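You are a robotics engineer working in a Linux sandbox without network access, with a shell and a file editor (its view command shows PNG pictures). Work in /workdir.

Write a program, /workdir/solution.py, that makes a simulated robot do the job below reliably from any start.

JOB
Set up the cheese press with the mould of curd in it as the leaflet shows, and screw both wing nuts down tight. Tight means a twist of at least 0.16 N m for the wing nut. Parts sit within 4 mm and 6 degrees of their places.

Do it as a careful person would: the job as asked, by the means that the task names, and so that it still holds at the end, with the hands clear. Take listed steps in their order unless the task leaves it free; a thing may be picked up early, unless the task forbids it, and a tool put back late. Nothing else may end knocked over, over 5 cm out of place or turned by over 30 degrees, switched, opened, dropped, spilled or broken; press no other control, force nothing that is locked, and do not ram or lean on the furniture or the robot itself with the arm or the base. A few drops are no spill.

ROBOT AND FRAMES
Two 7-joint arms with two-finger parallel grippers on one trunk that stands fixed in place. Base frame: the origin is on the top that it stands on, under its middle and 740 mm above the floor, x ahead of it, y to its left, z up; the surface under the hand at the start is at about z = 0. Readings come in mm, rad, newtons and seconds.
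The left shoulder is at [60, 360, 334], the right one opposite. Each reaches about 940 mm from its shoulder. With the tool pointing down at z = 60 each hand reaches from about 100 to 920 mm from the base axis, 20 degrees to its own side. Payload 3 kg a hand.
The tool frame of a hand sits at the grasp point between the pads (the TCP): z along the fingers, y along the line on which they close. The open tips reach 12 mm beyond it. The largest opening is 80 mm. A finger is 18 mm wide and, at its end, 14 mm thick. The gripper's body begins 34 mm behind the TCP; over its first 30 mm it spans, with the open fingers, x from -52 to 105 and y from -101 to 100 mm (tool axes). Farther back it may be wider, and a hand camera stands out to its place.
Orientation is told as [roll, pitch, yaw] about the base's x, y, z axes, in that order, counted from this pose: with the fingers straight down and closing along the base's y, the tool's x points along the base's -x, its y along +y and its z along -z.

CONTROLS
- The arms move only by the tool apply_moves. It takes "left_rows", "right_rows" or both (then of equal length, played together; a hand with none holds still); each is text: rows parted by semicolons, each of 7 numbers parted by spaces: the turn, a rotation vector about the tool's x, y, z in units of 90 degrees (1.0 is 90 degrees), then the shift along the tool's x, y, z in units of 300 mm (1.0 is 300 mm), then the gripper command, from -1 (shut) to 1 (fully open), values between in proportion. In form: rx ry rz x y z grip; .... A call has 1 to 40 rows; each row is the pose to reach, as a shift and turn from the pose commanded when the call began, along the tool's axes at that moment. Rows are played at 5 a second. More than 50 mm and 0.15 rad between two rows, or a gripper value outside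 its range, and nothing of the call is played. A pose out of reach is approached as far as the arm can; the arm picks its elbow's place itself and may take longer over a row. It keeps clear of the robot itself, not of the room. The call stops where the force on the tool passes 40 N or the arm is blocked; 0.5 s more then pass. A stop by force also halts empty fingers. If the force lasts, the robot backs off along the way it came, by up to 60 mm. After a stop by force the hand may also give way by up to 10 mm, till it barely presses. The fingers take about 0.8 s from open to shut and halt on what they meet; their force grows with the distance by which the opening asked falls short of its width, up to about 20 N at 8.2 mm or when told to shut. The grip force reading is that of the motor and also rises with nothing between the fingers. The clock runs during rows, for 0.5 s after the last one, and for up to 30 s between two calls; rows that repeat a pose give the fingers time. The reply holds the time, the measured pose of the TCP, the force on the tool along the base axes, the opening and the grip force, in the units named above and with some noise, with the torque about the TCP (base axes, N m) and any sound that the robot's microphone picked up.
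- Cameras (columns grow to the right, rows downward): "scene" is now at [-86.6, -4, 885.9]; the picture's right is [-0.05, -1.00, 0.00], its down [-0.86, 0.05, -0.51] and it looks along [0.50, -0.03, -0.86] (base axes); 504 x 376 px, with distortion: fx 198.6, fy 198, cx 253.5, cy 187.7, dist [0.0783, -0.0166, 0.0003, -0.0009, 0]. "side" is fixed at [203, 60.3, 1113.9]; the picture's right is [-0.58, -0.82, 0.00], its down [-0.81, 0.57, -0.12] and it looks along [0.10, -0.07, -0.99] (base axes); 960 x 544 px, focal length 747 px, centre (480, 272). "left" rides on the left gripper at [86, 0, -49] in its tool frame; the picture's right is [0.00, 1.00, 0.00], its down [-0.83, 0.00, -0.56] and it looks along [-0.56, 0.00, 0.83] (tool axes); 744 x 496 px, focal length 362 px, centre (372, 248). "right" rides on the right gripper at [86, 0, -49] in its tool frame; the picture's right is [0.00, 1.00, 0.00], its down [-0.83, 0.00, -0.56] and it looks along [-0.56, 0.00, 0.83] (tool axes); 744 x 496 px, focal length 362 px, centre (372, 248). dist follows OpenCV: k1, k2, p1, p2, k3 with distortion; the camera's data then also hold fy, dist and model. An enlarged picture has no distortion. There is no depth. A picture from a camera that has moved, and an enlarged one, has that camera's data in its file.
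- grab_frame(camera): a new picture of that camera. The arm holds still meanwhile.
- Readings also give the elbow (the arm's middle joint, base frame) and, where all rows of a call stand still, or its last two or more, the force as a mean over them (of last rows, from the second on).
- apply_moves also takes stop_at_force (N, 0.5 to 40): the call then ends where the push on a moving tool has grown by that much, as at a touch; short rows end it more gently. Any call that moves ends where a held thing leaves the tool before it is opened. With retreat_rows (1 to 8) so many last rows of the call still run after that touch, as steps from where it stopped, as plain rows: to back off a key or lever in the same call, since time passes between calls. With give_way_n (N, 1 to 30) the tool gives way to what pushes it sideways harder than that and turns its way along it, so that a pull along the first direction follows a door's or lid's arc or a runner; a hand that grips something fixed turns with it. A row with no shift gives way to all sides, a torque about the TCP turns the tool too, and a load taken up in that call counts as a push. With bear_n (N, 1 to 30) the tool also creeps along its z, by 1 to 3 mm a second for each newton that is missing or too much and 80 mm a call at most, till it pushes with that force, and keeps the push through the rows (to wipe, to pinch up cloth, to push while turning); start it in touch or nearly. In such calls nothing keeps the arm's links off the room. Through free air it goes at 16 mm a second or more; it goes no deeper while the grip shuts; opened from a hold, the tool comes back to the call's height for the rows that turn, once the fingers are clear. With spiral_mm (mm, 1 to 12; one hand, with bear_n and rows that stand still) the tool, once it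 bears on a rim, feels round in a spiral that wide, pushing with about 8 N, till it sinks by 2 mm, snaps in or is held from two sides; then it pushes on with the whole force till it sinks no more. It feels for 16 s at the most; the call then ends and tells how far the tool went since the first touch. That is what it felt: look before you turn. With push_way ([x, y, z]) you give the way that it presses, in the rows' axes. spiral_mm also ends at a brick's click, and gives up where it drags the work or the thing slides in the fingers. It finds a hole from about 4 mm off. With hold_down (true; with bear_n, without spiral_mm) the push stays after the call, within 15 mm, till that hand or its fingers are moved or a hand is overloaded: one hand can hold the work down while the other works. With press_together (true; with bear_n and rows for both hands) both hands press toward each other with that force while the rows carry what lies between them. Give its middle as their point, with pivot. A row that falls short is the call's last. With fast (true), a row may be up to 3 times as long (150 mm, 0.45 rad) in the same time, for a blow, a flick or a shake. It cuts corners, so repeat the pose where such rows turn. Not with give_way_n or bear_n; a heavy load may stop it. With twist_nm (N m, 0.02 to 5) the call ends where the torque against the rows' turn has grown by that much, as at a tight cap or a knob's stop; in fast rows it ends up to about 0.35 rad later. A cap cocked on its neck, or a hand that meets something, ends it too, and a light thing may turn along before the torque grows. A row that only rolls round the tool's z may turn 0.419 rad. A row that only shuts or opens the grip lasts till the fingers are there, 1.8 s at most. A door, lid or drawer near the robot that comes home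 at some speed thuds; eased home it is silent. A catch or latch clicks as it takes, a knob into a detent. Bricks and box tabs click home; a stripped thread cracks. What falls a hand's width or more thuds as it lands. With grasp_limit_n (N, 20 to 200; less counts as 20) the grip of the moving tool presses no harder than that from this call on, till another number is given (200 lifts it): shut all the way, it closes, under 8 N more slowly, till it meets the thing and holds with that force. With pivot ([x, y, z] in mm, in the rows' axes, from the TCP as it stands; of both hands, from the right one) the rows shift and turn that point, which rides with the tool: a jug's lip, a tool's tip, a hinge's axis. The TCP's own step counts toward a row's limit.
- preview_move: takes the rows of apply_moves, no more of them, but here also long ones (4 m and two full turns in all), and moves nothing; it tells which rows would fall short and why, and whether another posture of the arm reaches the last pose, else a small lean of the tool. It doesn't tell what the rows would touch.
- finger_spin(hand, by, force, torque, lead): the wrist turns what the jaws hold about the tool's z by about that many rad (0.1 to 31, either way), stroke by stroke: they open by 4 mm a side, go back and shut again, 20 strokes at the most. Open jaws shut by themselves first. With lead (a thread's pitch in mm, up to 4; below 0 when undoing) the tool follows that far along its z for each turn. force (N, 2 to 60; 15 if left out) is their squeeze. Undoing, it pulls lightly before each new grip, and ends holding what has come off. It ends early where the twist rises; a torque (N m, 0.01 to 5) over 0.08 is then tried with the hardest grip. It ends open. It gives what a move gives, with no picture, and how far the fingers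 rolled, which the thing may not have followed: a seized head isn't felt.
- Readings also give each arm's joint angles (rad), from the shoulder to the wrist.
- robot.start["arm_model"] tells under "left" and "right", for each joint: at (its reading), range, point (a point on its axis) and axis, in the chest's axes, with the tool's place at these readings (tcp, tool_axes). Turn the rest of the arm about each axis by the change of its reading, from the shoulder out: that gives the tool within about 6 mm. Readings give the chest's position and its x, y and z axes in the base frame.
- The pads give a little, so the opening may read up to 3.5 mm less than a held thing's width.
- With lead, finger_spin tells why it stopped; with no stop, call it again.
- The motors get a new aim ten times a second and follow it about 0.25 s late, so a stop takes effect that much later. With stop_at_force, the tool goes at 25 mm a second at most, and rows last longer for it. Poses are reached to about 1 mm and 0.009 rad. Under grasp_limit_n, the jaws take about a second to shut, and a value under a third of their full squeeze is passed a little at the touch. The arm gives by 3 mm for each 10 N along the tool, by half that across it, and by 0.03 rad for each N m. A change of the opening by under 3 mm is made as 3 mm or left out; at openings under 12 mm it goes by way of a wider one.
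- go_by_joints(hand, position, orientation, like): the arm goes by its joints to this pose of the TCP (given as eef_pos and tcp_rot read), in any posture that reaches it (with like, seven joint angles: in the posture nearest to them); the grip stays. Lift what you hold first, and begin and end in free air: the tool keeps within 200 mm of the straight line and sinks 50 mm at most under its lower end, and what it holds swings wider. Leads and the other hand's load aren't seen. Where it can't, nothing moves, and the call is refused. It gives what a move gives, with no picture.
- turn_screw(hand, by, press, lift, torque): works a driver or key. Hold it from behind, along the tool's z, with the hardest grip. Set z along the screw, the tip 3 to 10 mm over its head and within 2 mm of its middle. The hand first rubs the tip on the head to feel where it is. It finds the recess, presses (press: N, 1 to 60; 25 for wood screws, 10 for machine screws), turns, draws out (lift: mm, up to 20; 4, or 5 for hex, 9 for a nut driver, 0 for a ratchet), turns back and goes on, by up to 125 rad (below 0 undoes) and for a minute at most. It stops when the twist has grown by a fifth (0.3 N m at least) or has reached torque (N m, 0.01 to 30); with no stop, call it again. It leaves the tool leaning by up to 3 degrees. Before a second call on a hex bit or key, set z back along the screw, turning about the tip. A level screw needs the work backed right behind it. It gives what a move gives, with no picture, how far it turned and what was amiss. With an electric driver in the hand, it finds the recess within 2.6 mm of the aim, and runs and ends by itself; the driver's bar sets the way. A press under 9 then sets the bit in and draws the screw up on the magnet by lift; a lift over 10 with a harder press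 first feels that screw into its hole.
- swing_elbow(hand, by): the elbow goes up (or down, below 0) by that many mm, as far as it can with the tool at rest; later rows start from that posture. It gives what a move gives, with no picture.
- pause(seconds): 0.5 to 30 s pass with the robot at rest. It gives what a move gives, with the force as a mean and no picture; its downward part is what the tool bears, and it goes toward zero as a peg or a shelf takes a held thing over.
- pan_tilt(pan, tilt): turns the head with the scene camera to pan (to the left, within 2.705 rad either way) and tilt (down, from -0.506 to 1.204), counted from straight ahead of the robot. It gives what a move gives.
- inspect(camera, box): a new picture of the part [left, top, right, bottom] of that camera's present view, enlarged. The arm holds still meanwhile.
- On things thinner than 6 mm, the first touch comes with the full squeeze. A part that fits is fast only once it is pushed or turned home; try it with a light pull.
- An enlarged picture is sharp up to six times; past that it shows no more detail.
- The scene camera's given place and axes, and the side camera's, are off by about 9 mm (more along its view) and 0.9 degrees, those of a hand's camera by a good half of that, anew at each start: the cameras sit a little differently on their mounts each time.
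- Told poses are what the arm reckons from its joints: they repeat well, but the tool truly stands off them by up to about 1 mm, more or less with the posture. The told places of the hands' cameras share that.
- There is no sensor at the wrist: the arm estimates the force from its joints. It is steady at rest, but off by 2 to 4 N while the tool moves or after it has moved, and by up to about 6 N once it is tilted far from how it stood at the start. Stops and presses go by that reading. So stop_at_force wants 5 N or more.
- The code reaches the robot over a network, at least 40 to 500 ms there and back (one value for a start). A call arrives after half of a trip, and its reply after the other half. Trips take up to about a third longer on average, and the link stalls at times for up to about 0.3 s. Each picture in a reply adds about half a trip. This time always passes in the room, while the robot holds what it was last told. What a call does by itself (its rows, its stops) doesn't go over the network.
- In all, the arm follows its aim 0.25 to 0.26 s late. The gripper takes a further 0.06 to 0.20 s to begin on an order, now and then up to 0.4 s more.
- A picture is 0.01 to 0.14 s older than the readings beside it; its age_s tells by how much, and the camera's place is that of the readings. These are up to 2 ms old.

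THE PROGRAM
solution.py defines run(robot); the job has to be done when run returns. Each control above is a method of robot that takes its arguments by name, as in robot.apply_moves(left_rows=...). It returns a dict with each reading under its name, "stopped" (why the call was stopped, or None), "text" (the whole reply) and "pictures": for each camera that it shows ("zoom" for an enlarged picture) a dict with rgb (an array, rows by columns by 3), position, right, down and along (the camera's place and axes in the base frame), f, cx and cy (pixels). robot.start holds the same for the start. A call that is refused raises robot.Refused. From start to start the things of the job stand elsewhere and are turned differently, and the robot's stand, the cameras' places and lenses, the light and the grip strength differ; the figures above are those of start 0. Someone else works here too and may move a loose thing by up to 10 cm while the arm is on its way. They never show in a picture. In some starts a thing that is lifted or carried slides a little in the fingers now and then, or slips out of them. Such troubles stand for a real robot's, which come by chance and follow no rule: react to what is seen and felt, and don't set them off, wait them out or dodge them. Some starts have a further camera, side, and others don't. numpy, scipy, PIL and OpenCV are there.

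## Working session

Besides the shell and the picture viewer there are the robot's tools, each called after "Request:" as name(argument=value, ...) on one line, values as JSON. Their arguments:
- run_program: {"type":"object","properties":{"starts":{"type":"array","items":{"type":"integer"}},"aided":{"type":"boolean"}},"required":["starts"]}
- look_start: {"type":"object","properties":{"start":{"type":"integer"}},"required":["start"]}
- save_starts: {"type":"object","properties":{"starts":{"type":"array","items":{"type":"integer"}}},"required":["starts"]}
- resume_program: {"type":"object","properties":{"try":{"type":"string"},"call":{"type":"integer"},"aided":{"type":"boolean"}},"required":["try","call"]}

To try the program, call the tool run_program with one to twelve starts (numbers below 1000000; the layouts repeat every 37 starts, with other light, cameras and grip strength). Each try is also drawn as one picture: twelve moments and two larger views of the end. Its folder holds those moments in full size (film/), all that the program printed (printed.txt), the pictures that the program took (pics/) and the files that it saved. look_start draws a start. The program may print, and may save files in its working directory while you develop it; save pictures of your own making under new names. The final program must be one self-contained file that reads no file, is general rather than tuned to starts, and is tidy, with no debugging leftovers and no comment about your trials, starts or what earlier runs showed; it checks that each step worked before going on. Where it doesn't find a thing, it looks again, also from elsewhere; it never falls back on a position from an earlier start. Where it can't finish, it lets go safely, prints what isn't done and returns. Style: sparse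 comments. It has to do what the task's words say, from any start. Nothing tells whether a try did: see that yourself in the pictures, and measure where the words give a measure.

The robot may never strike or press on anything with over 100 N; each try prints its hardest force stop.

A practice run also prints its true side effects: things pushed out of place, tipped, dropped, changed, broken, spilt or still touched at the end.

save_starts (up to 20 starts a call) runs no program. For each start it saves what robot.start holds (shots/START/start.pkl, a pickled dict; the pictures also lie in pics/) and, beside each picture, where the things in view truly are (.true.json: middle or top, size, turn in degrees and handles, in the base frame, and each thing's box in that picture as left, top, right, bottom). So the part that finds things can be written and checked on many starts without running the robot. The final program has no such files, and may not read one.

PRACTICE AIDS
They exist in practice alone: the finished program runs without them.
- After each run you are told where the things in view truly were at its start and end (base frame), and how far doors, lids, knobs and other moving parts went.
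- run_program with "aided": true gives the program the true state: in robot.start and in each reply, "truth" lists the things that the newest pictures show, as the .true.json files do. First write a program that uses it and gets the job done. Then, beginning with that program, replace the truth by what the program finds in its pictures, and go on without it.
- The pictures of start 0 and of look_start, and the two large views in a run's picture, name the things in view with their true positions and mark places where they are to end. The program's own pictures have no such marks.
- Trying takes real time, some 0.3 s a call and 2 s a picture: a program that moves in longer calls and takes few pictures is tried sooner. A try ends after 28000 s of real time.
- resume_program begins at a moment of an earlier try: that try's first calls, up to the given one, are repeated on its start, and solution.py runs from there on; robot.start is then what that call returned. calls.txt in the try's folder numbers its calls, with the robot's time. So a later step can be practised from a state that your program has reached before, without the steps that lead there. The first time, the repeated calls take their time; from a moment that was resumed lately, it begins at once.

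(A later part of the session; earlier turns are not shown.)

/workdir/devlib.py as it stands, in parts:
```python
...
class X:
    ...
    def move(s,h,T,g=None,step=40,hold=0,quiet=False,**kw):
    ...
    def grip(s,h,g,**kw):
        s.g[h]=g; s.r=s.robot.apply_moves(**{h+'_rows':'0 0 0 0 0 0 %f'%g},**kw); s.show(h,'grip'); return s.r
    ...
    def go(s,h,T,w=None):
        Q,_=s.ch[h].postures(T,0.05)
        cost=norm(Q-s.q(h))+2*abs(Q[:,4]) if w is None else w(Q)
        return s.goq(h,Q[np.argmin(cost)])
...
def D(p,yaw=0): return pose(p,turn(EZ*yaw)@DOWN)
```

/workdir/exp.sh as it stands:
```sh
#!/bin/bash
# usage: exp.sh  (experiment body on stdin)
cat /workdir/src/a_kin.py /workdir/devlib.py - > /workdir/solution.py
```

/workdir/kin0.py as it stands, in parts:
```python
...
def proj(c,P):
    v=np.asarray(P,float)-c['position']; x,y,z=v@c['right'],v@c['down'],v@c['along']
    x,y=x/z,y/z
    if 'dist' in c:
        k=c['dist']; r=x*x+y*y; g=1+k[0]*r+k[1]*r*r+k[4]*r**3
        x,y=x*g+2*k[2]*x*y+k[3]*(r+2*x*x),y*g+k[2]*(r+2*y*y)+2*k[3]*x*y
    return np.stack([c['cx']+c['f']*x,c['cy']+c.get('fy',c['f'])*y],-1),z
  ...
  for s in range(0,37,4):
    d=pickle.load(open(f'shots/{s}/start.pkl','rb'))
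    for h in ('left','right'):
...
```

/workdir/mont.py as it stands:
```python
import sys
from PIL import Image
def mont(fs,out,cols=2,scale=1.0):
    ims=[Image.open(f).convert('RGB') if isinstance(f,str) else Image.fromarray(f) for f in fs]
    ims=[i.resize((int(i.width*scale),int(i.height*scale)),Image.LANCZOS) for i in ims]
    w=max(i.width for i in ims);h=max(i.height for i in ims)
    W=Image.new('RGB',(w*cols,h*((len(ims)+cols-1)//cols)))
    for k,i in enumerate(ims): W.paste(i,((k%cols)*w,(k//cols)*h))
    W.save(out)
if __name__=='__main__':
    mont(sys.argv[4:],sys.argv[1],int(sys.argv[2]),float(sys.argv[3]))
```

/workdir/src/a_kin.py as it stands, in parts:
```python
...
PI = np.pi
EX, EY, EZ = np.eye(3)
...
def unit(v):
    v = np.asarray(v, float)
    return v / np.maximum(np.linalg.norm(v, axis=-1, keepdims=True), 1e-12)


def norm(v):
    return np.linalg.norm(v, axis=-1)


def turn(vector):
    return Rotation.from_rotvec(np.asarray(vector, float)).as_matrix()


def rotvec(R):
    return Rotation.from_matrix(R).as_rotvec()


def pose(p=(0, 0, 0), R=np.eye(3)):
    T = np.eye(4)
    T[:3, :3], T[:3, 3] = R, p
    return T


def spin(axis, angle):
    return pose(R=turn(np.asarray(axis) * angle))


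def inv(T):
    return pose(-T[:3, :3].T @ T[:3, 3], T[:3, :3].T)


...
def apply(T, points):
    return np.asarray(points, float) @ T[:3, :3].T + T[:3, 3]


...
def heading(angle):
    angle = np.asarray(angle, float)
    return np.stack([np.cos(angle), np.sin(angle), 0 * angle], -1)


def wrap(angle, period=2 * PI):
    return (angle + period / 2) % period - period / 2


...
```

View /workdir/v/a.png

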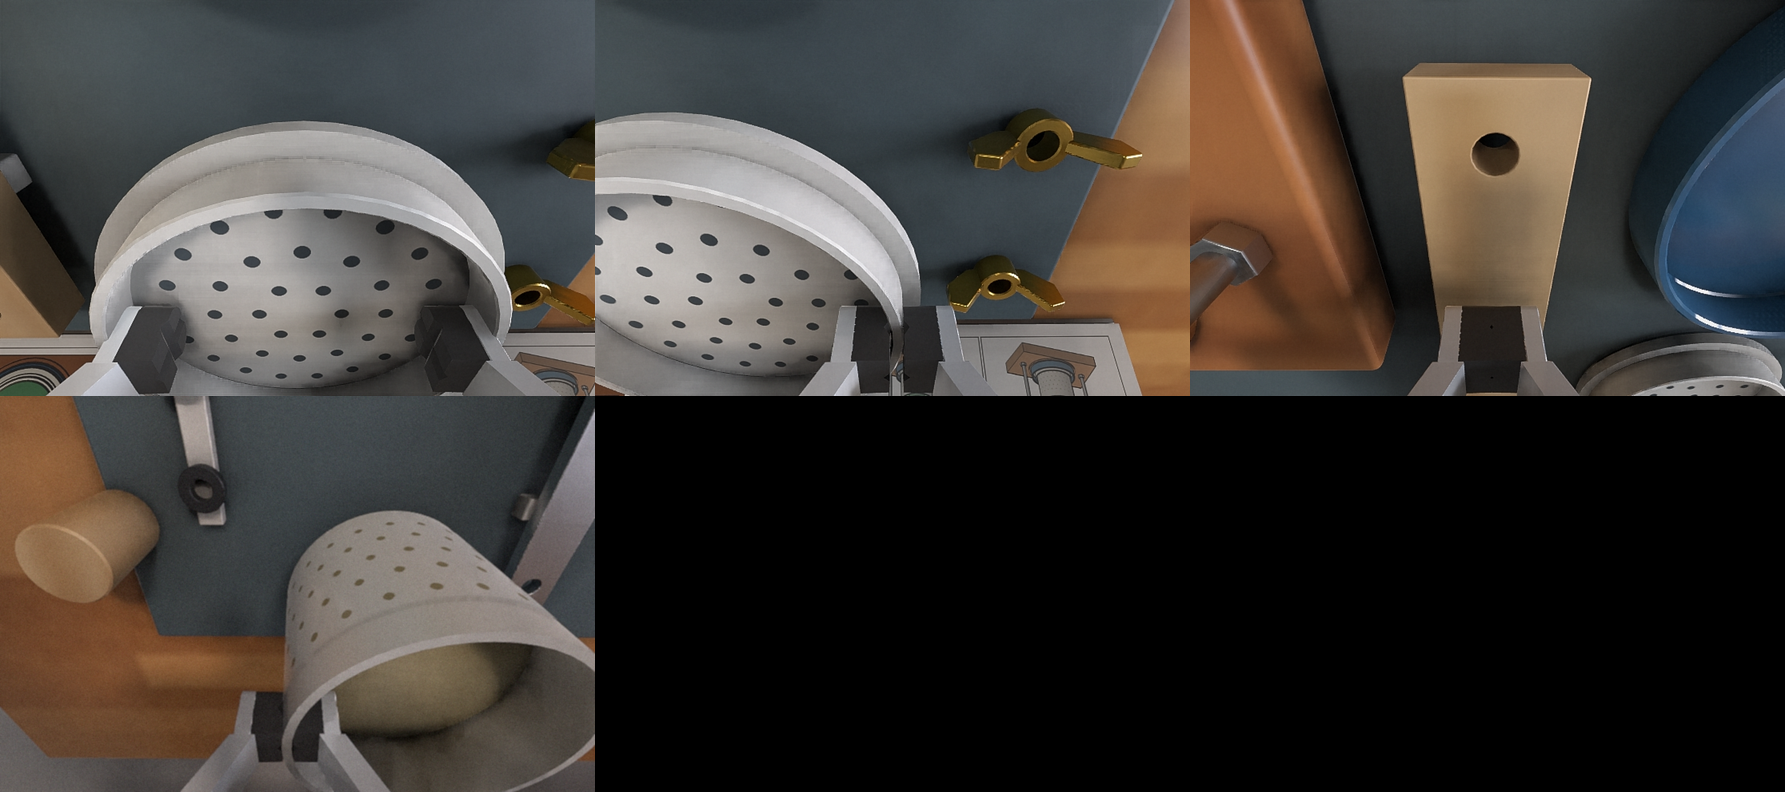

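```bash
cd /workdir
cat >> devlib.py <<'E'
G=lambda w:w/40-1
def tools(robot):
    x=X(robot); np.set_printoptions(suppress=True,linewidth=150)
    def tr(name):
        r=robot.pause(seconds=0.5); T=r.get('truth') or robot.preview_move(left_rows='0 0 0 0 0 0 1')['truth']
        print('   ',name,[(t['centre'],t['yaw'],t['tilt']) for t in T if name in t['name']])
    def weigh(h): r=robot.pause(seconds=1); print('    at',r[h+'_eef_pos'],r[h+'_tcp_rot'],'F',r[h+'_wrist_force'],r[h+'_wrist_torque'],r[h+'_opening'],r[h+'_grip_force'])
    def mv(h,p,yaw=0,**k): x.move(h,D(p,yaw),quiet=True,**k); x.r['stopped'] and print('STOP',x.r['stopped'][:110])
    return x,tr,weigh,mv
E
./exp.sh <<'E'
def run(robot):
    x,tr,weigh,mv=tools(robot)
    h='left'
    x.go(h,D((450,400,150)))
    def nut():
        T=robot.preview_move(left_rows='0 0 0 0 0 0 1')['truth']
        t=min([t for t in T if 'nut' in t['name']],key=lambda t:t['centre'][0]); return np.array(t['centre'][:2]),wrap(np.radians(t['yaw']+90),PI)
    for z,dyaw,w in [(33,0,66),(28,0,66),(38,0,66),(33,PI/2,40),(27,PI/2,40)]:
        c,yaw=nut(); yaw+=dyaw
        print('try',z,dyaw); mv(h,(*c,60),yaw,g=G(w)); mv(h,(*c,z),yaw,step=5);  mv(h,(*c,z),yaw); robot.inspect(camera=h,box=[220,290,524,496]); x.grip(h,-1); mv(h,(*c,z+10),yaw,step=3); weigh(h); tr('nut'); robot.inspect(camera=h,box=[220,290,524,496])
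        mv(h,(*c,z),yaw,step=3); mv(h,(*c,z),yaw,g=G(w),hold=3); mv(h,(*c,60),yaw)
E
```

```text
(no output)
```

Request:
run_program(starts=[0], aided=true)

```text
start 0: the program ran to its end; ended at 67 s after 66 calls; force stops 0; side effects: none; picture: runs/008_start0/film.png
truly, at the start (base frame, mm): cheese press frame middle [318.0, 40.0, 135.0], turned -90.0 degrees; whey dish middle [305.0, 325.0, 24.0], turned -90.0 degrees; drain plate middle [462.0, 325.0, 23.0], turned -90.0 degrees; mould of curd middle [472.0, -225.0, 55.0], turned -90.0 degrees; round follower middle [285.0, -220.0, 26.0], turned -90.0 degrees; pusher block middle [442.0, -374.0, 40.0], turned 29.0 degrees; wooden press bar middle [380.0, 208.0, 31.0], turned 0.0 degrees; metal top bar middle [380.0, -128.0, 26.0], turned 0.0 degrees; thick washer middle [260.0, -320.0, 24.0], turned -90.0 degrees; thick washer middle [366.0, -320.0, 24.0], turned -90.0 degrees; pressure spring middle [194.0, 180.0, 16.0], turned -24.0 degrees; thick washer middle [313.0, -320.0, 24.0], turned -90.0 degrees; thick washer middle [419.0, -320.0, 24.0], turned -90.0 degrees; pressure spring middle [336.0, 449.0, 28.0], turned -32.0 degrees; wing nut middle [420.0, 427.0, 24.0], turned -90.0 degrees; wing nut middle [490.0, 427.0, 24.0], turned -90.0 degrees
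truly, at the end (base frame, mm): cheese press frame middle [318.0, 40.0, 135.0], turned -90.0 degrees; whey dish middle [305.0, 325.0, 24.0], turned -90.0 degrees; drain plate middle [462.0, 325.0, 23.0], turned -90.0 degrees; mould of curd middle [472.0, -225.0, 55.0], turned -90.0 degrees; round follower middle [285.0, -220.0, 26.0], turned -90.0 degrees; pusher block middle [442.0, -374.0, 40.0], turned 29.0 degrees; wooden press bar middle [380.0, 208.0, 31.0], turned 0.0 degrees; metal top bar middle [380.0, -128.0, 26.0], turned 0.0 degrees; thick washer middle [260.0, -320.0, 24.0], turned -90.0 degrees; thick washer middle [366.0, -320.0, 24.0], turned -90.0 degrees; pressure spring middle [194.0, 180.0, 16.0], turned -24.0 degrees; thick washer middle [313.0, -320.0, 24.0], turned -90.0 degrees; thick washer middle [419.0, -320.0, 24.0], turned -90.0 degrees; pressure spring middle [336.0, 449.0, 28.0], turned -32.0 degrees; wing nut middle [418.0, 427.0, 24.0], turned -89.0 degrees; wing nut middle [490.0, 427.0, 24.0], turned -90.0 degrees
goq left t 2.5 [449.8, 400.3, 150.2] [0.005, -0.003, -0.003] F [1.4, 0.3, 0.8] op 79.9 0.1 q [0.0, -0.103, 0.106, -2.754, 0.033, 2.655, 0.08] None
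   dq [-0.106 -0.002  0.11  -0.003  0.034  0.004 -0.023]
try 33 0
grip left t 7.9 [419.8, 426.8, 32.8] [0.003, 0.0, -0.005] F [2.1, 1.1, 0.7] op 49.5 20.1 q [0.141, 0.274, 0.028, -2.787, -0.049, 3.062, 0.222] None
    at [420.6, 426.6, 42.5] [0.003, 0.0, -0.005] F [0.8, -0.7, -1.7] [0.19, -0.11, -0.05] 49.5 20.2
    nut [([421.0, 427.0, 34.0], -90.0, 0), ([490.0, 427.0, 24.0], -90.0, 0)]
try 28 0
grip left t 20.7 [419.7, 427.1, 28.4] [-0.002, 0.003, 0.004] F [1.8, 0.0, -1.5] op 50.2 20.0 q [0.161, 0.291, 0.009, -2.78, -0.059, 3.069, 0.225] None
    at [420.5, 426.9, 37.4] [-0.002, -0.003, -0.004] F [1.7, 0.8, -0.7] [-0.07, 0.28, -0.24] 50.2 20.3
    nut [([420.0, 427.0, 33.0], -90.0, 0), ([490.0, 427.0, 24.0], -90.0, 0)]
try 38 0
grip left t 33.0 [420.2, 427.0, 38.4] [-0.005, 0.0, -0.003] F [0.5, -0.5, 1.5] op 49.5 20.0 q [0.157, 0.253, 0.01, -2.791, -0.082, 3.043, 0.251] None
    at [420.5, 427.1, 47.5] [0.003, -0.002, -0.001] F [1.3, 0.4, -1.2] [0.01, 0.13, -0.24] 49.5 19.7
    nut [([420.0, 427.0, 33.0], -90.0, 0), ([490.0, 427.0, 24.0], -90.0, 0)]
try 33 1.5707963267948966
grip left t 47.5 [420.1, 427.2, 33.2] [-0.003, 0.003, 1.576] F [1.7, 1.0, 0.1] op 17.8 20.1 q [-0.091, 0.284, 0.159, -2.766, -0.487, 3.039, -1.03] None
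    at [418.9, 426.7, 42.8] [-0.004, 0.004, 1.567] F [0.2, -0.4, -2.0] [0.03, 0.24, -0.15] 17.8 20.2
    nut [([418.0, 426.0, 34.0], -90.0, 0), ([490.0, 427.0, 24.0], -90.0, 0)]
try 27 1.5707963267948966
grip left t 59.8 [418.2, 426.6, 26.8] [-0.004, -0.005, 1.567] F [1.7, 0.0, 1.1] op 18.2 19.9 q [-0.084, 0.309, 0.141, -2.765, -0.508, 3.065, -1.009] None
    at [417.6, 427.4, 37.0] [-0.004, -0.005, 1.567] F [1.7, -0.2, -1.5] [0.06, 0.22, -0.1] 18.2 20.6
    nut [([417.0, 428.0, 34.0], -90.0, 0), ([490.0, 427.0, 24.0], -90.0, 0)]
```

```bash
cd /workdir; ./exp.sh <<'E'
def run(robot):
    x,tr,weigh,mv=tools(robot)
    h='left'
    x.go(h,D((450,400,150)))
    c=(420,427); z=33
    mv(h,(*c,60),g=G(66)); mv(h,(*c,z),step=5);  mv(h,(*c,z)); x.grip(h,-1); mv(h,(*c,70),step=10); weigh(h)
    mv(h,(420,427,300)); weigh(h); x.go(h,D((318,135,300),0.5)); mv(h,(318,135,290),.5); mv(h,(318,135,290),.5); weigh(h); robot.inspect(camera=h,box=[240,270,504,446])
    x.move(h,D((318,135,268),.5),step=3,stop_at_force=5); weigh(h); tr('nut'); tr('frame'); robot.inspect(camera=h,box=[240,320,504,496])
    for k in range(3):
        r=robot.finger_spin(hand=h,by=6.28,force=20,torque=0.2,lead=1.5); x.r=r; print({k:v for k,v in r.items() if not k.startswith(('left_','right_','chest')) and k not in('truth','pictures','text')}); weigh(h); tr('nut'); tr('frame'); robot.inspect(camera=h,box=[220,290,524,496])
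E
```

```text
(no output)
```

Request:
run_program(starts=[0], aided=true)

```text
start 0: the program ran to its end; ended at 113 s after 34 calls; force stops 0; side effects: none; picture: runs/009_start0/film.png
truly, at the start (base frame, mm): cheese press frame middle [318.0, 40.0, 135.0], turned -90.0 degrees; whey dish middle [305.0, 325.0, 24.0], turned -90.0 degrees; drain plate middle [462.0, 325.0, 23.0], turned -90.0 degrees; mould of curd middle [472.0, -225.0, 55.0], turned -90.0 degrees; round follower middle [285.0, -220.0, 26.0], turned -90.0 degrees; pusher block middle [442.0, -374.0, 40.0], turned 29.0 degrees; wooden press bar middle [380.0, 208.0, 31.0], turned 0.0 degrees; metal top bar middle [380.0, -128.0, 26.0], turned 0.0 degrees; thick washer middle [260.0, -320.0, 24.0], turned -90.0 degrees; thick washer middle [366.0, -320.0, 24.0], turned -90.0 degrees; pressure spring middle [194.0, 180.0, 16.0], turned -24.0 degrees; thick washer middle [313.0, -320.0, 24.0], turned -90.0 degrees; thick washer middle [419.0, -320.0, 24.0], turned -90.0 degrees; pressure spring middle [336.0, 449.0, 28.0], turned -32.0 degrees; wing nut middle [420.0, 427.0, 24.0], turned -90.0 degrees; wing nut middle [490.0, 427.0, 24.0], turned -90.0 degrees
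truly, at the end (base frame, mm): cheese press frame middle [321.0, 43.0, 135.0], turned -89.0 degrees; whey dish middle [305.0, 325.0, 24.0], turned -90.0 degrees; drain plate middle [462.0, 325.0, 23.0], turned -90.0 degrees; mould of curd middle [472.0, -225.0, 55.0], turned -90.0 degrees; round follower middle [285.0, -220.0, 26.0], turned -90.0 degrees; pusher block middle [442.0, -374.0, 40.0], turned 29.0 degrees; wooden press bar middle [380.0, 208.0, 31.0], turned 0.0 degrees; metal top bar middle [380.0, -128.0, 26.0], turned 0.0 degrees; thick washer middle [260.0, -320.0, 24.0], turned -90.0 degrees; thick washer middle [366.0, -320.0, 24.0], turned -90.0 degrees; pressure spring middle [194.0, 180.0, 16.0], turned -24.0 degrees; thick washer middle [313.0, -320.0, 24.0], turned -90.0 degrees; thick washer middle [419.0, -320.0, 24.0], turned -90.0 degrees; pressure spring middle [336.0, 449.0, 28.0], turned -32.0 degrees; wing nut middle [320.0, 138.0, 266.0], turned -61.0 degrees; wing nut middle [490.0, 427.0, 24.0], turned -90.0 degrees
goq left t 2.4 [450.0, 400.4, 149.8] [-0.004, -0.003, -0.002] F [2.2, 1.5, 0.7] op 79.9 0.1 q [-0.002, -0.101, 0.11, -2.754, 0.017, 2.657, 0.094] None
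   dq [-0.108 -0.     0.114 -0.003  0.018  0.006 -0.009]
grip left t 7.8 [419.3, 426.5, 32.7] [-0.005, -0.002, -0.004] F [2.3, 1.0, 0.2] op 49.5 20.1 q [0.19, 0.272, -0.012, -2.789, -0.035, 3.062, 0.218] None
    at [419.6, 427.1, 70.5] [0.001, 0.002, 0.005] F [-0.6, -1.3, -1.9] [0.15, -0.14, -0.16] 49.5 20.2
    at [420.6, 426.9, 300.2] [0.0, 0.0, 0.005] F [0.4, -0.8, -1.7] [0.25, 0.13, -0.26] 49.5 20.1
goq left t 16.6 [317.9, 135.0, 300.1] [0.0, -0.006, 0.497] F [1.8, 0.7, 0.0] op 49.5 20.1 q [-0.7, -0.618, -0.019, -2.744, -0.009, 2.13, -1.208] None
   dq [-0.019 -0.001  0.016 -0.001  0.015  0.003 -0.011]
    at [317.7, 135.2, 290.5] [-0.007, 0.0, 0.497] F [0.2, -0.4, -1.2] [-0.05, 0.12, -0.13] 49.5 19.6
move left t 21.4 [318.1, 134.9, 279.0] [-0.007, 0.0, 0.497] F [0.0, -0.3, 0.9] op 49.5 20.4 q [-0.696, -0.588, -0.019, -2.782, -0.017, 2.201, -1.201] stopped in row 6 (left hand): the force on the tool changed by as much as was asked; the commanded pose now lies on the row's line, as far along as the tool got
    at [318.2, 134.8, 279.0] [-0.007, 0.002, 0.497] F [0.0, -0.3, 0.7] [-0.05, 0.18, 0.01] 49.5 19.7
    nut [([319.0, 135.0, 270.0], -61.0, 4), ([490.0, 427.0, 24.0], -90.0, 0)]
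    frame [([318.0, 40.0, 135.0], -90.0, 0)]
{'stopped': None, 'time': 44.4, 'head pan, tilt': [-0.054, 1.042], 'fingers rolled': 6.283, 'strokes': 3}
    at [318.2, 134.6, 278.0] [0.005, 0.003, -2.642] F [1.3, -0.7, 0.0] [0.26, 0.27, -0.26] 74.6 0.0
    nut [([318.0, 135.0, 269.0], -61.0, 0), ([490.0, 427.0, 24.0], -90.0, 0)]
    frame [([318.0, 40.0, 135.0], -90.0, 0)]
{'stopped': None, 'time': 76.6, 'head pan, tilt': [-0.054, 1.042], 'fingers rolled': 6.283, 'strokes': 4}
    at [317.6, 136.3, 277.0] [0.012, 0.002, -2.649] F [0.1, -0.3, -0.7] [0.11, 0.17, -0.21] 74.6 0.0
    nut [([319.0, 137.0, 267.0], -61.0, 0), ([490.0, 427.0, 24.0], -90.0, 0)]
    frame [([321.0, 42.0, 135.0], -89.0, 0)]
{'stopped': None, 'time': 109.0, 'head pan, tilt': [-0.054, 1.042], 'fingers rolled': 6.283, 'strokes': 4}
    at [319.5, 138.2, 276.7] [0.016, 0.002, -2.651] F [0.5, 0.4, -0.6] [0.02, 0.22, -0.11] 74.6 0.0
    nut [([320.0, 138.0, 266.0], -61.0, 0), ([490.0, 427.0, 24.0], -90.0, 0)]
    frame [([321.0, 43.0, 135.0], -89.0, 0)]
```

```bash
cd /workdir
cat > ortho.py <<'E'
from kin0 import *
def ortho(c,z,x0,x1,y0,y1,res):
    X,Y=np.meshgrid(np.arange(x1,x0,-res),np.arange(y1,y0,-res),indexing='ij')
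    uv,zz=proj(c,np.stack([X,Y,0*X+z],-1)); uv[zz<10]=-9
    im=cv2.remap(c['rgb'],(uv[...,0]-.5).astype('f'),(uv[...,1]-.5).astype('f'),cv2.INTER_LINEAR)
    return im
def grid(im,x0,x1,y0,y1,res,step=100):
    for x in range(int(np.ceil(x0/step))*step,x1,step):
        r=int((x1-x)/res); im[r,::4]=(255,255,0); cv2.putText(im,str(x),(2,r),0,.4,(255,0,0))
    for y in range(int(np.ceil(y0/step))*step,y1,step):
        r=min(int((y1-y)/res),im.shape[1]-1); im[::4,r]=(255,255,0); cv2.putText(im,str(y),(r,12),0,.4,(255,0,0))
    return im
def ray(c,u,v):
    p=np.array([[[u,v]]],float); K=np.array([[c['f'],0,c['cx']],[0,c.get('fy',c['f']),c['cy']],[0,0,1]])
    x,y=cv2.undistortPoints(p,K,np.array(c.get('dist',[0.]*5)))[0,0]
    d=x*c['right']+y*c['down']+c['along']; return c['position'],d/np.linalg.norm(d)
def tri(*rs):
    A=sum(np.eye(3)-np.outer(d,d) for o,d in rs); b=sum((np.eye(3)-np.outer(d,d))@o for o,d in rs); return np.linalg.solve(A,b).round(0)
def L(s,k): return pickle.load(open(f'shots/{s}/start.pkl','rb'))['pictures'][k]
E
python3 - <<'E'
from ortho import *
from mont import mont
ims=[]
for s,k in [(25,'scene'),(13,'scene'),(6,'scene'),(26,'scene')]:
    b=(-200,900,-800,850,1.7); ims.append(grid(ortho(L(s,k),0,*b),*b))
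mont(ims,'v/a.png',2,1)
S,Lf,Rt=L(0,'scene'),L(0,'left'),L(0,'right')
print('leaflet top corner',tri(ray(S,217,114),ray(Lf,226,303)))
def onz(r,z): o,d=r; return (o+d*(z-o[2])/d[2]).round(0)
print('leaflet bottom',onz(ray(S,222,175),3),onz(ray(S,137,175),3),onz(ray(Rt,657,191),3))
def xz(*rs):
    A=[[d[2],-d[0]] for o,d in rs]; b=[d[2]*o[0]-d[0]*o[2] for o,d in rs]; return np.linalg.lstsq(A,b,rcond=None)[0].round(0)
print('lower shelf front',xz(ray(S,250,119),ray(Rt,372,445)),xz(ray(S,250,119),ray(Lf,150,272)),xz(ray(Rt,372,445),ray(Lf,150,272)))
print('table edge',onz(ray(Rt,372,321),0),onz(ray(Lf,100,181),0))
o,d=ray(S,250,40); print('upper shelf ray',[(o+d*(x-o[0])/d[0]).round(0) for x in (760,800,850)])
c=L(22,'scene')
print('mast', [ (o+d*(0-o[1])/d[1]).round(0) for o,d in [ray(c,u,v) for u,v in [(110,215),(158,212),(162,172),(85,160),(135,150),(110,150),(85,5),(60,5)]]])
c=L(34,'side'); cv2.imwrite('v/b.png',L(0,'scene')['rgb'][...,::-1])
E
```

```text
leaflet top corner [666. 115. 287.]
leaflet bottom [517. 132.   3.] [539. 570.   3.] [554.  94.   3.]
lower shelf front [759. 159.] [773. 147.] [767. 155.]
table edge [ 746. -205.    0.] [ 748. -155.    0.]
upper shelf ray [array([760., -38., 511.]), array([800., -39., 493.]), array([850., -41., 471.])]
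mast [array([-35.,   0.,  17.]), array([87.,  0., 40.]), array([104.,   0., 131.]), array([-81.,   0., 140.]), array([ 45.,   0., 172.]), array([-15.,   0., 167.]), array([-30.,   0., 444.]), array([-86.,   0., 444.])]
```

View /workdir/v/a.png

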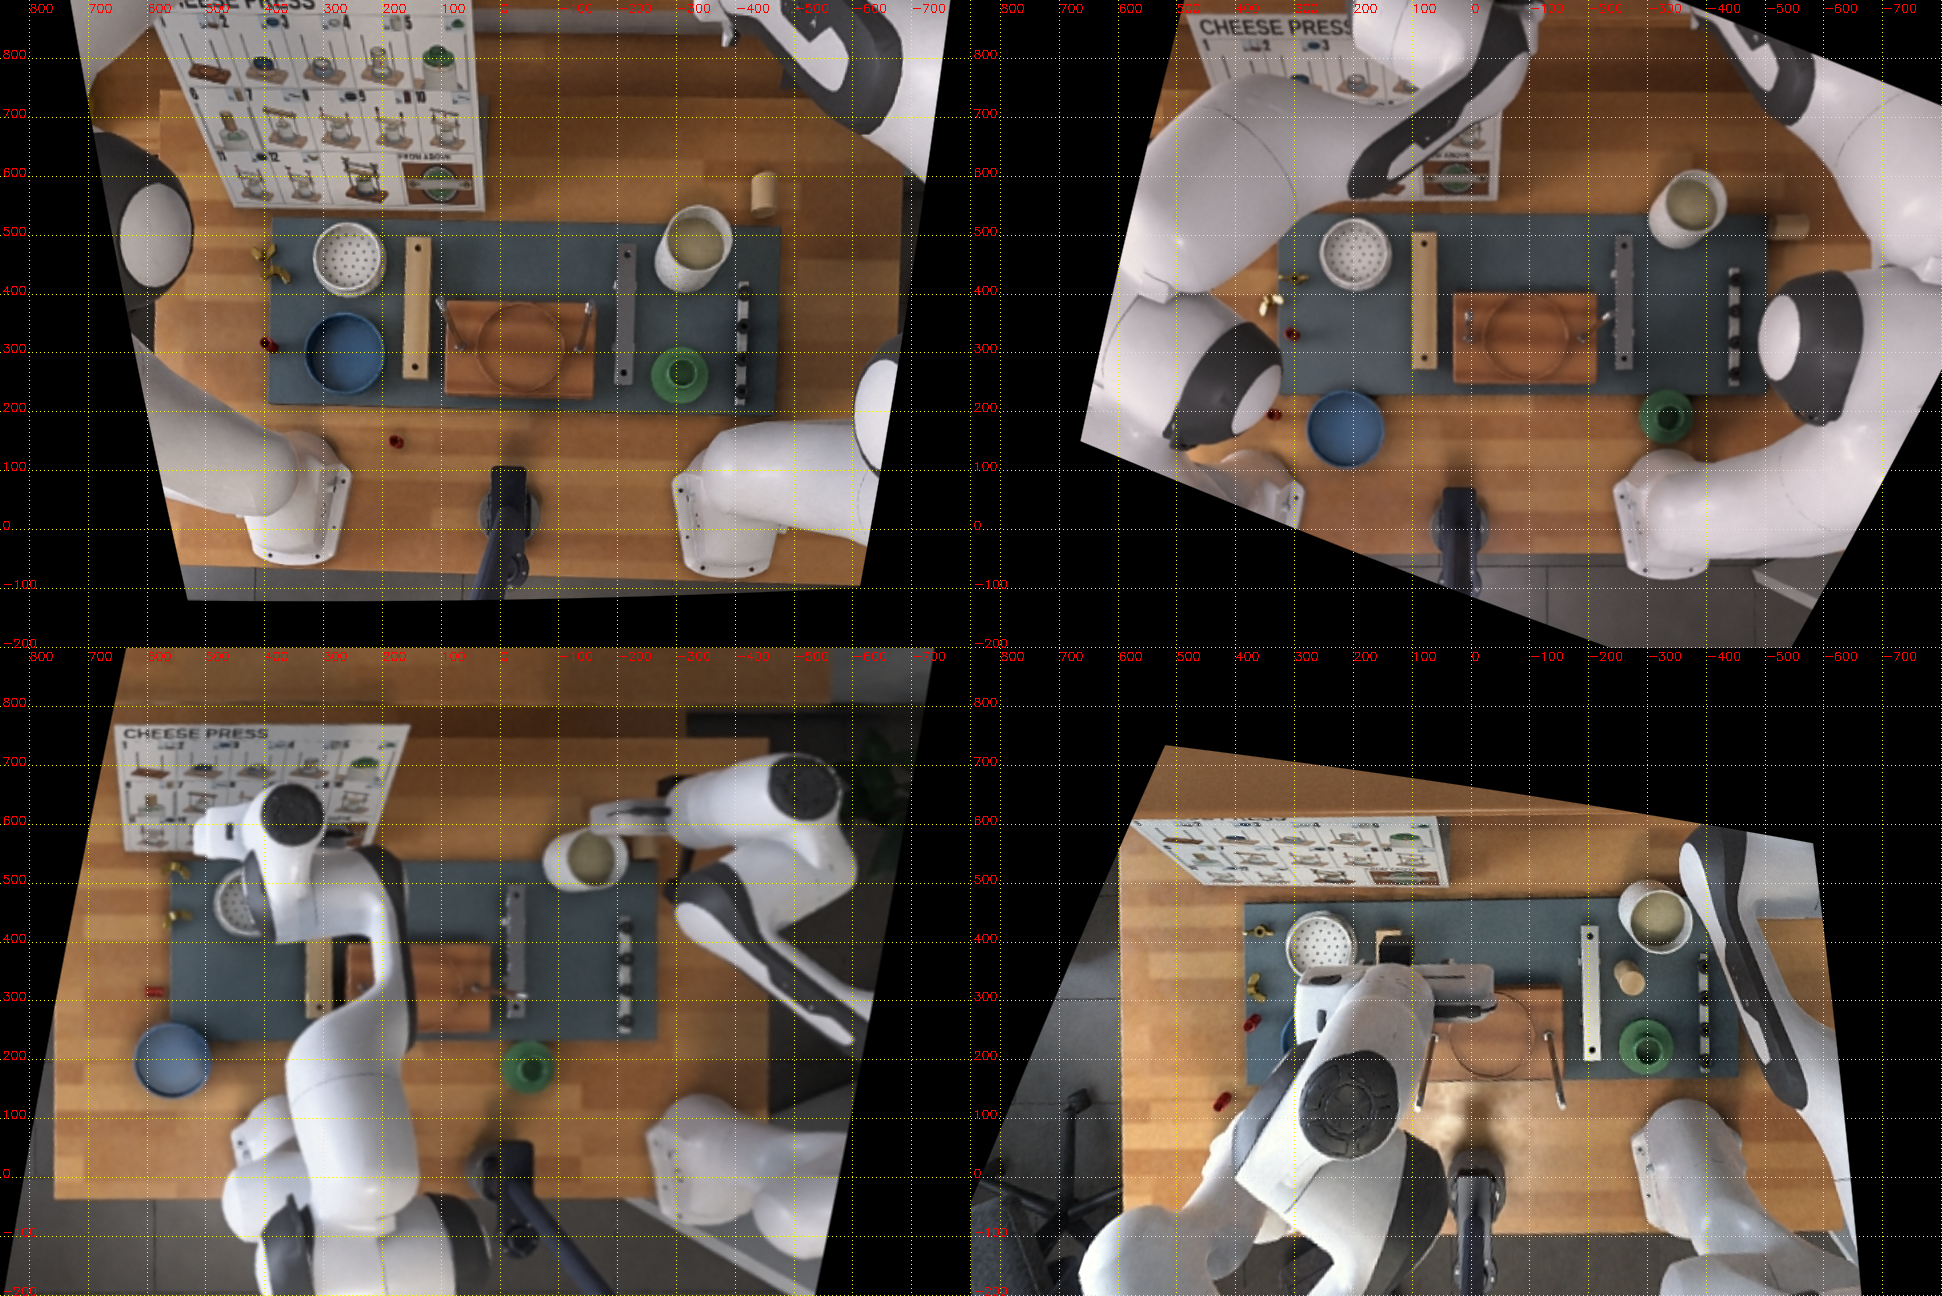

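```bash
cd /workdir
cat > src/b_shapes.py <<'E'


# ------------------------------------------------------------------ shapes

class Solid:
    """A convex outline drawn out from z0 to z1, with round holes (x, y, radius) through it."""

    def __init__(self, z0, z1, holes=(), frame=None):
        self.z0, self.z1, self.holes, self.frame = z0, z1, holes, frame
        self.back = None if frame is None else inv(frame)

    def local(self, points):
        return points if self.frame is None else apply(self.back, points)

    def distance(self, points):
        P = self.local(points)
        a = self.flat_distance(P[..., :2])
        for x, y, r in self.holes:
            a = np.maximum(a, r - np.hypot(P[..., 0] - x, P[..., 1] - y))
        b = np.maximum(self.z0 - P[..., 2], P[..., 2] - self.z1)
        return np.minimum(np.maximum(a, b), 0) + np.hypot(np.maximum(a, 0), np.maximum(b, 0))

    def pierced(self, points, eye):
        """How far each line of sight from a point to the eye runs inside the solid."""
        P = self.local(points)
        D = self.local(eye) - P
        length = norm(D)
        D = D / length[:, None] + 1e-9
        a, b = (self.z0 - P[:, 2]) / D[:, 2], (self.z1 - P[:, 2]) / D[:, 2]
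        near, far = self.flat_span(P[:, :2], D[:, :2])
        near = np.maximum(np.maximum(near, np.minimum(a, b)), 0)
        far = np.minimum(np.minimum(far, np.maximum(a, b)), length)
        inside = np.maximum(far - near, 0)
        for x, y, r in self.holes:
            a, b = circle_span(P[:, :2] - (x, y), D[:, :2], r)
            inside -= np.maximum(np.minimum(far, b) - np.maximum(near, a), 0)
        return inside

    def edges(self, eye, spacing):
        """Points and tangents of all edges and outlines, as seen from the eye."""
        found = self.own_edges(self.local(eye), spacing)
        for x, y, r in self.holes:
            found += [circle_edge(x, y, z, r, spacing) for z in (self.z0, self.z1)]
        P, D = (np.concatenate(a) for a in zip(*found))
        return (P, D) if self.frame is None else (apply(self.frame, P), D @ self.frame[:3, :3].T)

    def corners(self):
        P = np.array([(x, y, z) for x, y in self.outline for z in (self.z0, self.z1)])
        return P if self.frame is None else apply(self.frame, P)


def circle_span(P, D, radius):
    a, b = (D ** 2).sum(1), (P * D).sum(1)
    root = np.sqrt(np.maximum(b * b - a * ((P ** 2).sum(1) - radius ** 2), 0))
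    return (-b - root) / a, (-b + root) / a


def circle_edge(x, y, z, radius, spacing):
    angle = np.linspace(0, 2 * PI, max(int(2 * PI * radius / spacing), 14), endpoint=False)
    return heading(angle) * radius + (x, y, z), heading(angle + PI / 2)


def line_edge(a, b, spacing):
    a, b = np.asarray(a, float), np.asarray(b, float)
    n = max(int(norm(b - a) / spacing), 1)
    return a + np.outer((np.arange(n) + 0.5) / n, b - a), np.tile(unit(b - a), (n, 1))


class Cylinder(Solid):
    def __init__(self, radius, z0, z1, bore=0, at=(0, 0)):
        super().__init__(z0, z1, [(*at, bore)] if bore else [])
        self.radius, self.at = radius, np.array(at, float)
        self.outline = heading(np.arange(16) * PI / 8)[:, :2] * radius + at

    def flat_distance(self, P):
        return norm(P - self.at) - self.radius

    def flat_span(self, P, D):
        return circle_span(P - self.at, D, self.radius - 0.02)

    def own_edges(self, eye, spacing):
        found = [circle_edge(*self.at, z, self.radius, spacing) for z in (self.z0, self.z1)]
        v = eye[:2] - self.at
        if norm(v) > self.radius and self.z1 - self.z0 > 2:
            for side in (1, -1):
                p = self.at + self.radius * heading(
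                    np.arctan2(v[1], v[0]) + side * np.arccos(self.radius / norm(v)))[:2]
                found.append(line_edge((*p, self.z0), (*p, self.z1), spacing))
        return found


class Prism(Solid):
    def __init__(self, outline, z0, z1, holes=(), frame=None):
        super().__init__(z0, z1, holes, frame)
        self.outline = np.array(outline, float)
        side = unit(np.roll(self.outline, -1, 0) - self.outline)
        self.normals = np.column_stack([side[:, 1], -side[:, 0]])
        self.offsets = (self.normals * self.outline).sum(1)

    def flat_distance(self, P):
        return (P @ self.normals.T - self.offsets).max(-1)

    def flat_span(self, P, D):
        rate = D @ self.normals.T
        t = (self.offsets - 0.01 - P @ self.normals.T) / rate
        return np.where(rate < 0, t, -np.inf).max(1), np.where(rate > 0, t, np.inf).min(1)

    def own_edges(self, eye, spacing):
        found = []
        for a, b in zip(self.outline, np.roll(self.outline, -1, 0)):
            found += [line_edge((*a, z), (*b, z), spacing) for z in (self.z0, self.z1)]
            found.append(line_edge((*a, self.z0), (*a, self.z1), spacing))
        return found


def box(x0, x1, y0, y1, z0, z1, holes=()):
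    return Prism([(x0, y0), (x1, y0), (x1, y1), (x0, y1)], z0, z1, holes)


class Model:
    """A rigid body made of solids."""

    def __init__(self, name, solids):
        self.name, self.solids = name, solids
        self.corners = np.concatenate([s.corners() for s in solids])
        self.low, self.high = self.corners.min(0), self.corners.max(0)
        self.middle = (self.low + self.high) / 2
        self.reach = norm(self.corners - self.middle).max()
        self.height = self.high[2]

    def distance(self, points):
        return np.min([s.distance(points) for s in self.solids], 0)

    def hides(self, points, eye):
        return sum(s.pierced(points, eye) for s in self.solids) > 0.25

    def edges(self, eye, spacing):
        P, D = (np.concatenate(a) for a in zip(*[s.edges(eye, spacing) for s in self.solids]))
        seen = ~self.hides(P, eye)
        return P[seen], D[seen]


class Thing:
    """A model at a pose."""

    def __init__(self, model, T):
        self.model, self.T = model, T

    @property
    def middle(self):
        return apply(self.T, self.model.middle)

    def distance(self, points):
        return self.model.distance(apply(inv(self.T), points))

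    def hides(self, points, eye):
        way = unit(points.mean(0) - eye)
        off = self.middle - eye
        spread = norm(points - points.mean(0)).max()
        if norm(off - way * np.clip(off @ way, 0, norm(points.mean(0) - eye))) > self.model.reach + spread:
            return np.zeros(len(points), bool)
        back = inv(self.T)
        return self.model.hides(apply(back, points), apply(back, eye))
E
cat > src/d_vision.py <<'E'


# ------------------------------------------------------------ edge fitting

class View:
    """A picture, the pose of its camera, and whatever of the robot was in its way."""

    def __init__(self, picture, T, blockers=()):
        self.picture, self.T, self.blockers = picture, T, list(blockers)
        self.rgb, self.f = picture["rgb"], picture["f"]
        self.centre = np.array([picture["cx"], picture["cy"]]) - 0.5
        self.size = np.array(self.rgb.shape[1::-1])
        self.eye = T[:3, 3]
        self.cache = {}

    def project(self, points):
        P = (points - self.eye) @ self.T[:3, :3]
        depth = np.maximum(P[..., 2], 1e-3)
        return P[..., :2] * self.f / depth[..., None] + self.centre, depth

    def shows(self, uv, border=2):
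        return ((uv >= border) & (uv <= self.size - 1 - border)).all(-1)

    def rays(self, uv):
        uv = (np.asarray(uv, float) - self.centre) / self.f
        return unit(np.concatenate([uv, np.ones_like(uv[..., :1])], -1)) @ self.T[:3, :3].T

    def at_height(self, uv, z):
        d = self.rays(uv)
        return self.eye + d * ((z - self.eye[2]) / np.minimum(d[..., 2], -1e-3))[..., None]

    def hidden(self, points, others=()):
        out = np.zeros(len(points), bool)
        for thing in [*self.blockers, *others] if len(points) else []:
            out |= thing.hides(points, self.eye)
        return out

    def smooth(self, blur):
        level = int(max(round(2 * np.log2(blur / 0.7)), 0))
        if level not in self.cache:
            image = np.log(self.rgb.astype(np.float32) + 16)
            self.cache[level] = cv2.GaussianBlur(image, (0, 0), 0.7 * 2 ** (level / 2))
        return self.cache[level]


def sample(image, uv):
    flat = uv.reshape(len(uv), -1, 2).astype(np.float32)
    out = cv2.remap(image, flat, None, cv2.INTER_LINEAR, borderMode=cv2.BORDER_REPLICATE)
    return out.reshape(uv.shape[:-1] + image.shape[2:])


TAPS = 14


def edge_peaks(view, uv, normal, step):
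    """For each tap along each normal: the place (in taps) and weight of the nearest edge."""
    taps = np.arange(-TAPS - 2, TAPS + 3)
    tangent = normal[:, ::-1] * (1, -1)
    side = np.array([-1.5, 0, 1.5])[:, None, None] * tangent[:, None, None]
    grid = uv[:, None, None] + step * (side + taps[:, None] * normal[:, None, None])
    strip = sample(view.smooth(0.8 * step), grid)
    across = norm((strip[:, :, 2:] - strip[:, :, :-2]).mean(1))
    along = norm(strip[:, 2] - strip[:, 0])[:, 2:-2] * 2 / 3
    a, b, c = across[:, :-2], across[:, 1:-1], across[:, 2:]
    weight = (b * b / (b * b + 2 * along ** 2 + 1e-9)) ** 2 * b * b / (b * b + 0.06 ** 2)
    peak = (b > a) & (b >= c) & (weight > 0.12)
    place = taps[2:-2] + 0.5 * (c - a) / np.maximum(2 * b - a - c, 1e-9)
    index = np.arange(2 * TAPS + 1)
    before = np.maximum.accumulate(np.where(peak, index, -99), 1)
    after = np.minimum.accumulate(np.where(peak, index, 199)[:, ::-1], 1)[:, ::-1]
    nearest = np.clip(np.where(index - before <= after - index, before, after), 0, 2 * TAPS)
    return (np.take_along_axis(np.where(peak, place, 99), nearest, 1),
            np.take_along_axis(weight * peak, nearest, 1))


def edge_points(model, T, view, others, spacing):
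    """Visible edge points: pixels, normals, and how they move with a shift and turn of the part."""
    P, D = model.edges(apply(inv(T), view.eye), spacing)
    P, D = apply(T, P), D @ T[:3, :3].T
    uv, depth = view.project(P)
    keep = view.shows(uv, 4) & (depth > 20) & (norm(np.cross(D, unit(P - view.eye))) > 0.2)
    keep[keep] = ~view.hidden(P[keep], others)
    P, D, uv, depth = P[keep], D[keep], uv[keep], depth[keep]
    tangent = unit(view.project(P + 0.05 * D)[0] - uv)
    normal = tangent[:, ::-1] * (1, -1)
    slope = np.column_stack([normal * view.f, -((uv - view.centre) * normal).sum(1)]) / depth[:, None]
    slope = slope @ view.T[:3, :3].T
    return uv, normal, np.hstack([slope, np.cross(P - apply(T, model.middle), slope)])


class Fit:
    def __init__(self, model, T, support=0.0, count=0, spread=np.inf):
        self.model, self.T, self.support, self.count, self.spread = model, T, support, count, spread
        self.middle = apply(T, model.middle)


def nudge(model, T, delta):
    middle, R = apply(T, model.middle), turn(delta[3:])
    return pose(middle + delta[:3] - R @ middle, R) @ T


def fit(model, guess, views, shift, tilt, others=(), finest=0.15, starts=24, points=1.0):
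    """Moves a model from its guessed pose until its edges lie on those in the pictures.

    shift (mm) and tilt (rad) tell how far off the guess may be, per axis or for all three.
    """
    sigma = np.concatenate([np.broadcast_to(shift, 3), np.broadcast_to(tilt, 3)]).astype(float)
    lever = np.repeat([1, 0.7 * model.reach], 3)
    spacing = (0.35 * model.reach ** 0.62 + 0.3) / points
    rng = np.random.default_rng(1)
    T, scope, last = guess, (sigma * lever).max(), False
    for _ in range(8):
        rows = []
        for view in views:
            uv, normal, J = edge_points(model, T, view, others, spacing)
            if len(uv) >= 8:
                scale = np.median(norm(J[:, :3]))
                step = max(max(scope * 2.4 / TAPS, finest) * scale, 0.7)
                rows.append((J * sigma / step, *edge_peaks(view, uv, normal, step),
                             np.full(len(uv), step / scale)))
        if not rows:
            return Fit(model, T)
        J, place, weight, grain = (np.concatenate(a) for a in zip(*rows))
        done = np.concatenate([apply(T, model.middle) - apply(guess, model.middle),
                               rotvec(T[:3, :3] @ guess[:3, :3].T)]) / sigma
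        x = rng.normal(size=(1 if last else starts, 6)) * np.minimum(scope / (sigma * lever), 1) * 0.8
        x[0] = 0
        trust = min(40 * len(rows) / len(J), 1)
        line = np.arange(len(J))
        for width in (1.6, 1.2, 1, 1) if last else (4, 3, 2.2, 1.6, 1.2, 1, 1):
            d = x @ J.T
            tap = np.clip(np.rint(d).astype(int) + TAPS, 0, 2 * TAPS)
            miss = place[line, tap] - d
            hit = weight[line, tap] * np.exp(-0.5 * (miss / width) ** 2)
            H = (J.T * (hit * trust)[:, None]) @ J + np.eye(6)
            x = x + np.linalg.solve(H, ((hit * trust * miss) @ J - x - done)[..., None])[..., 0]
        best = np.argmax(hit.sum(1) * trust - 0.25 * ((x + done) ** 2).sum(1))
        T = nudge(model, T, x[best] * sigma)
        if last:
            break
        last = scope * 2.4 / TAPS <= grain.min() * 1.01 and grain.min() <= max(finest, 0.7 / scale) * 1.01
        scope = max(scope * 0.3, 0.01)
    spread = np.sqrt(np.diag(np.linalg.inv(H[best]))) * sigma
    return Fit(model, T, hit[best].mean(), len(J), spread)
E
cat > devvis.py <<'E'
import json,glob,os,pickle,sys
from PIL import Image
from mont import mont
np.set_printoptions(suppress=True,linewidth=170,precision=3)
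def told(c): return pose(c['position'],Rotation.from_matrix(np.array([c['right'],c['down'],c['along']]).T).as_matrix())
def loadv(f,fix=np.eye(4)):
    c=json.load(open(f[:-4]+'.json')); c['rgb']=np.array(Image.open(f).convert('RGB')); return View(c,told(c)@fix)
def draw(view,items,k=1,others=(),crop=False,sp=None):
    im=cv2.resize(view.rgb,None,fx=k,fy=k,interpolation=cv2.INTER_CUBIC); allp=[]
    for m,T,*col in items:
        uv,n,J=edge_points(m,T,view,others,sp or (0.35*m.reach**.62+.3)/1.5); allp.append(uv)
        for p in uv: cv2.circle(im,tuple((((p+.5)*k-.5)*16).astype(int)),14,col[0] if col else (255,0,255),-1,cv2.LINE_AA,4)
    return im
E
cat > meas.py <<'E'
exec(open('src/a_kin.py').read()+open('src/b_shapes.py').read()+open('src/d_vision.py').read()+open('devvis.py').read())
P='runs/006_start0/pics/%03d_zoom.png'
def wings(w,t):
    return [Prism(w,-t,t,frame=spin(EZ,a)@spin(EX,PI/2)) for a in (0,PI)]
def measure(name,make,x0,pics,T,show=[]):
    V=[loadv(P%i if isinstance(i,int) else i) for i in pics]; x=np.array(x0,float)
    Ts=[fit(Model(name,make(*x)),T,[v],(6,6,5),0.015,points=2).T for v in V]
    for it in range(6):
        m=Model(name,make(*x)); A=[];b=[];sup=[]
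        for k,v in enumerate(V):
            f=fit(m,Ts[k],[v],(1,1,1),0.004,points=2); Ts[k]=f.T; sup.append(round(f.support,2))
            eye=apply(inv(Ts[k]),v.eye); uv,n,J=edge_points(m,Ts[k],v,(),0.8)
            sc=np.median(norm(J[:,:3])); step=max(.12*sc,.7); pl,w=edge_peaks(v,uv,n,step); r=pl[:,TAPS]*step/sc; w=np.sqrt(w[:,TAPS]*np.exp(-.5*(r/(1.0 if it<3 else .4))**2))
            Jd=[]
            from scipy.spatial import cKDTree
            for j in range(len(x)):
                y=x.copy(); y[j]+=0.02; u2,_,_=edge_points(Model(name,make(*y)),Ts[k],v,(),0.8); d,i=cKDTree(u2).query(uv); Jd.append(np.where(d<.06*sc,((u2[i]-uv)*n).sum(1)/.02,0))
            row=np.zeros((len(uv),len(x)+6*len(V))); row[:,:len(x)]=np.array(Jd).T; row[:,len(x)+6*k:len(x)+6*k+6]=J
            A.append(row/sc*w[:,None]); b.append(r*w)
        A=np.vstack(A); reg=np.r_[np.full(len(x),.5),np.tile([.01,.01,.01,100,100,100],len(V))]
        d=np.linalg.solve(A.T@A+np.diag(reg**2),A.T@np.concatenate(b)); x+=d[:len(x)]
        Ts=[nudge(m,Ts[k],d[len(x)+6*k:len(x)+6*k+6]) for k in range(len(V))]
    print(name,x.round(2),sup,[(t[:3,3]-T[:3,3]).round(1).tolist() for t in Ts])
    return [draw(v,[(m,t)]) for v,t in zip(V,Ts)]
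C=Cylinder
if __name__=='__main__':
    o=[]
    o+=measure('drain',lambda a,b,c:[C(60.5,0,a),C(b,0,22,c)],(6,54.5,51),[5,13],pose((462,325,12)))
    o+=measure('dish',lambda a,b:[C(66,0,24,a),C(a,0,b)],(63,3),[7],pose((305,325,12)))
    o+=measure('mould',lambda a,b:[C(50,0,85,a),C(a,0,b)],(47,60),[26],pose((472,-225,12)))
    o+=measure('follower',lambda a,b,c:[C(46,0,a),C(b,0,28,c)],(10,25,21),[27,34],pose((285,-220,12)))
    o+=measure('washer',lambda a,h:[C(12,0,h,a)],(5.5,7),[28,35][:1],pose((366,-320,20)))
    o+=measure('frame',lambda h,a,b,c,d,r:[box(-120,120,-75,75,0,h),C(a,0,c,b),*[C(r,0,245,at=(s*d,0)) for s in (1,-1)]],(25,71.5,67.5,29,95,5),[40],pose((318,40,12),turn(EZ*PI/2)))
    o+=measure('nut',lambda a,h,t:[C(9.5,0,h,a)]+wings([(9,2.5),(14,2.5),(25,13),(25,21),(20.5,24),(9,11)],t),(5.2,11,2.5),[8],pose((420,427,12),turn(EZ*PI/2)))
    mont(o,'v/a.png',3,.9)
E
time python3 meas.py
```

```text
drain [ 8.52 54.44 50.78] [np.float64(0.72), np.float64(0.7)] [[-0.4, 0.5, 8.6], [-3.5, -1.4, 7.7]]
dish [63.2   3.45] [np.float64(0.59)] [[-0.5, 0.6, 7.2]]
mould [46.76 59.96] [np.float64(0.6)] [[3.4, -2.5, -7.0]]
follower [10.33 24.57 20.75] [np.float64(0.74), np.float64(0.75)] [[4.2, -2.6, -8.7], [-9.1, -0.6, -6.1]]
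washer [5.65 6.42] [np.float64(0.75)] [[4.8, -3.7, -10.6]]
frame [23.32 71.84 66.74 30.68 95.32  4.96] [np.float64(0.73)] [[4.7, -3.4, -3.6]]
nut [ 5.39 10.9   2.25] [np.float64(0.56)] [[0.4, 1.0, 6.4]]
real	0m3.894s
user	0m3.828s
sys	0m0.156s
```

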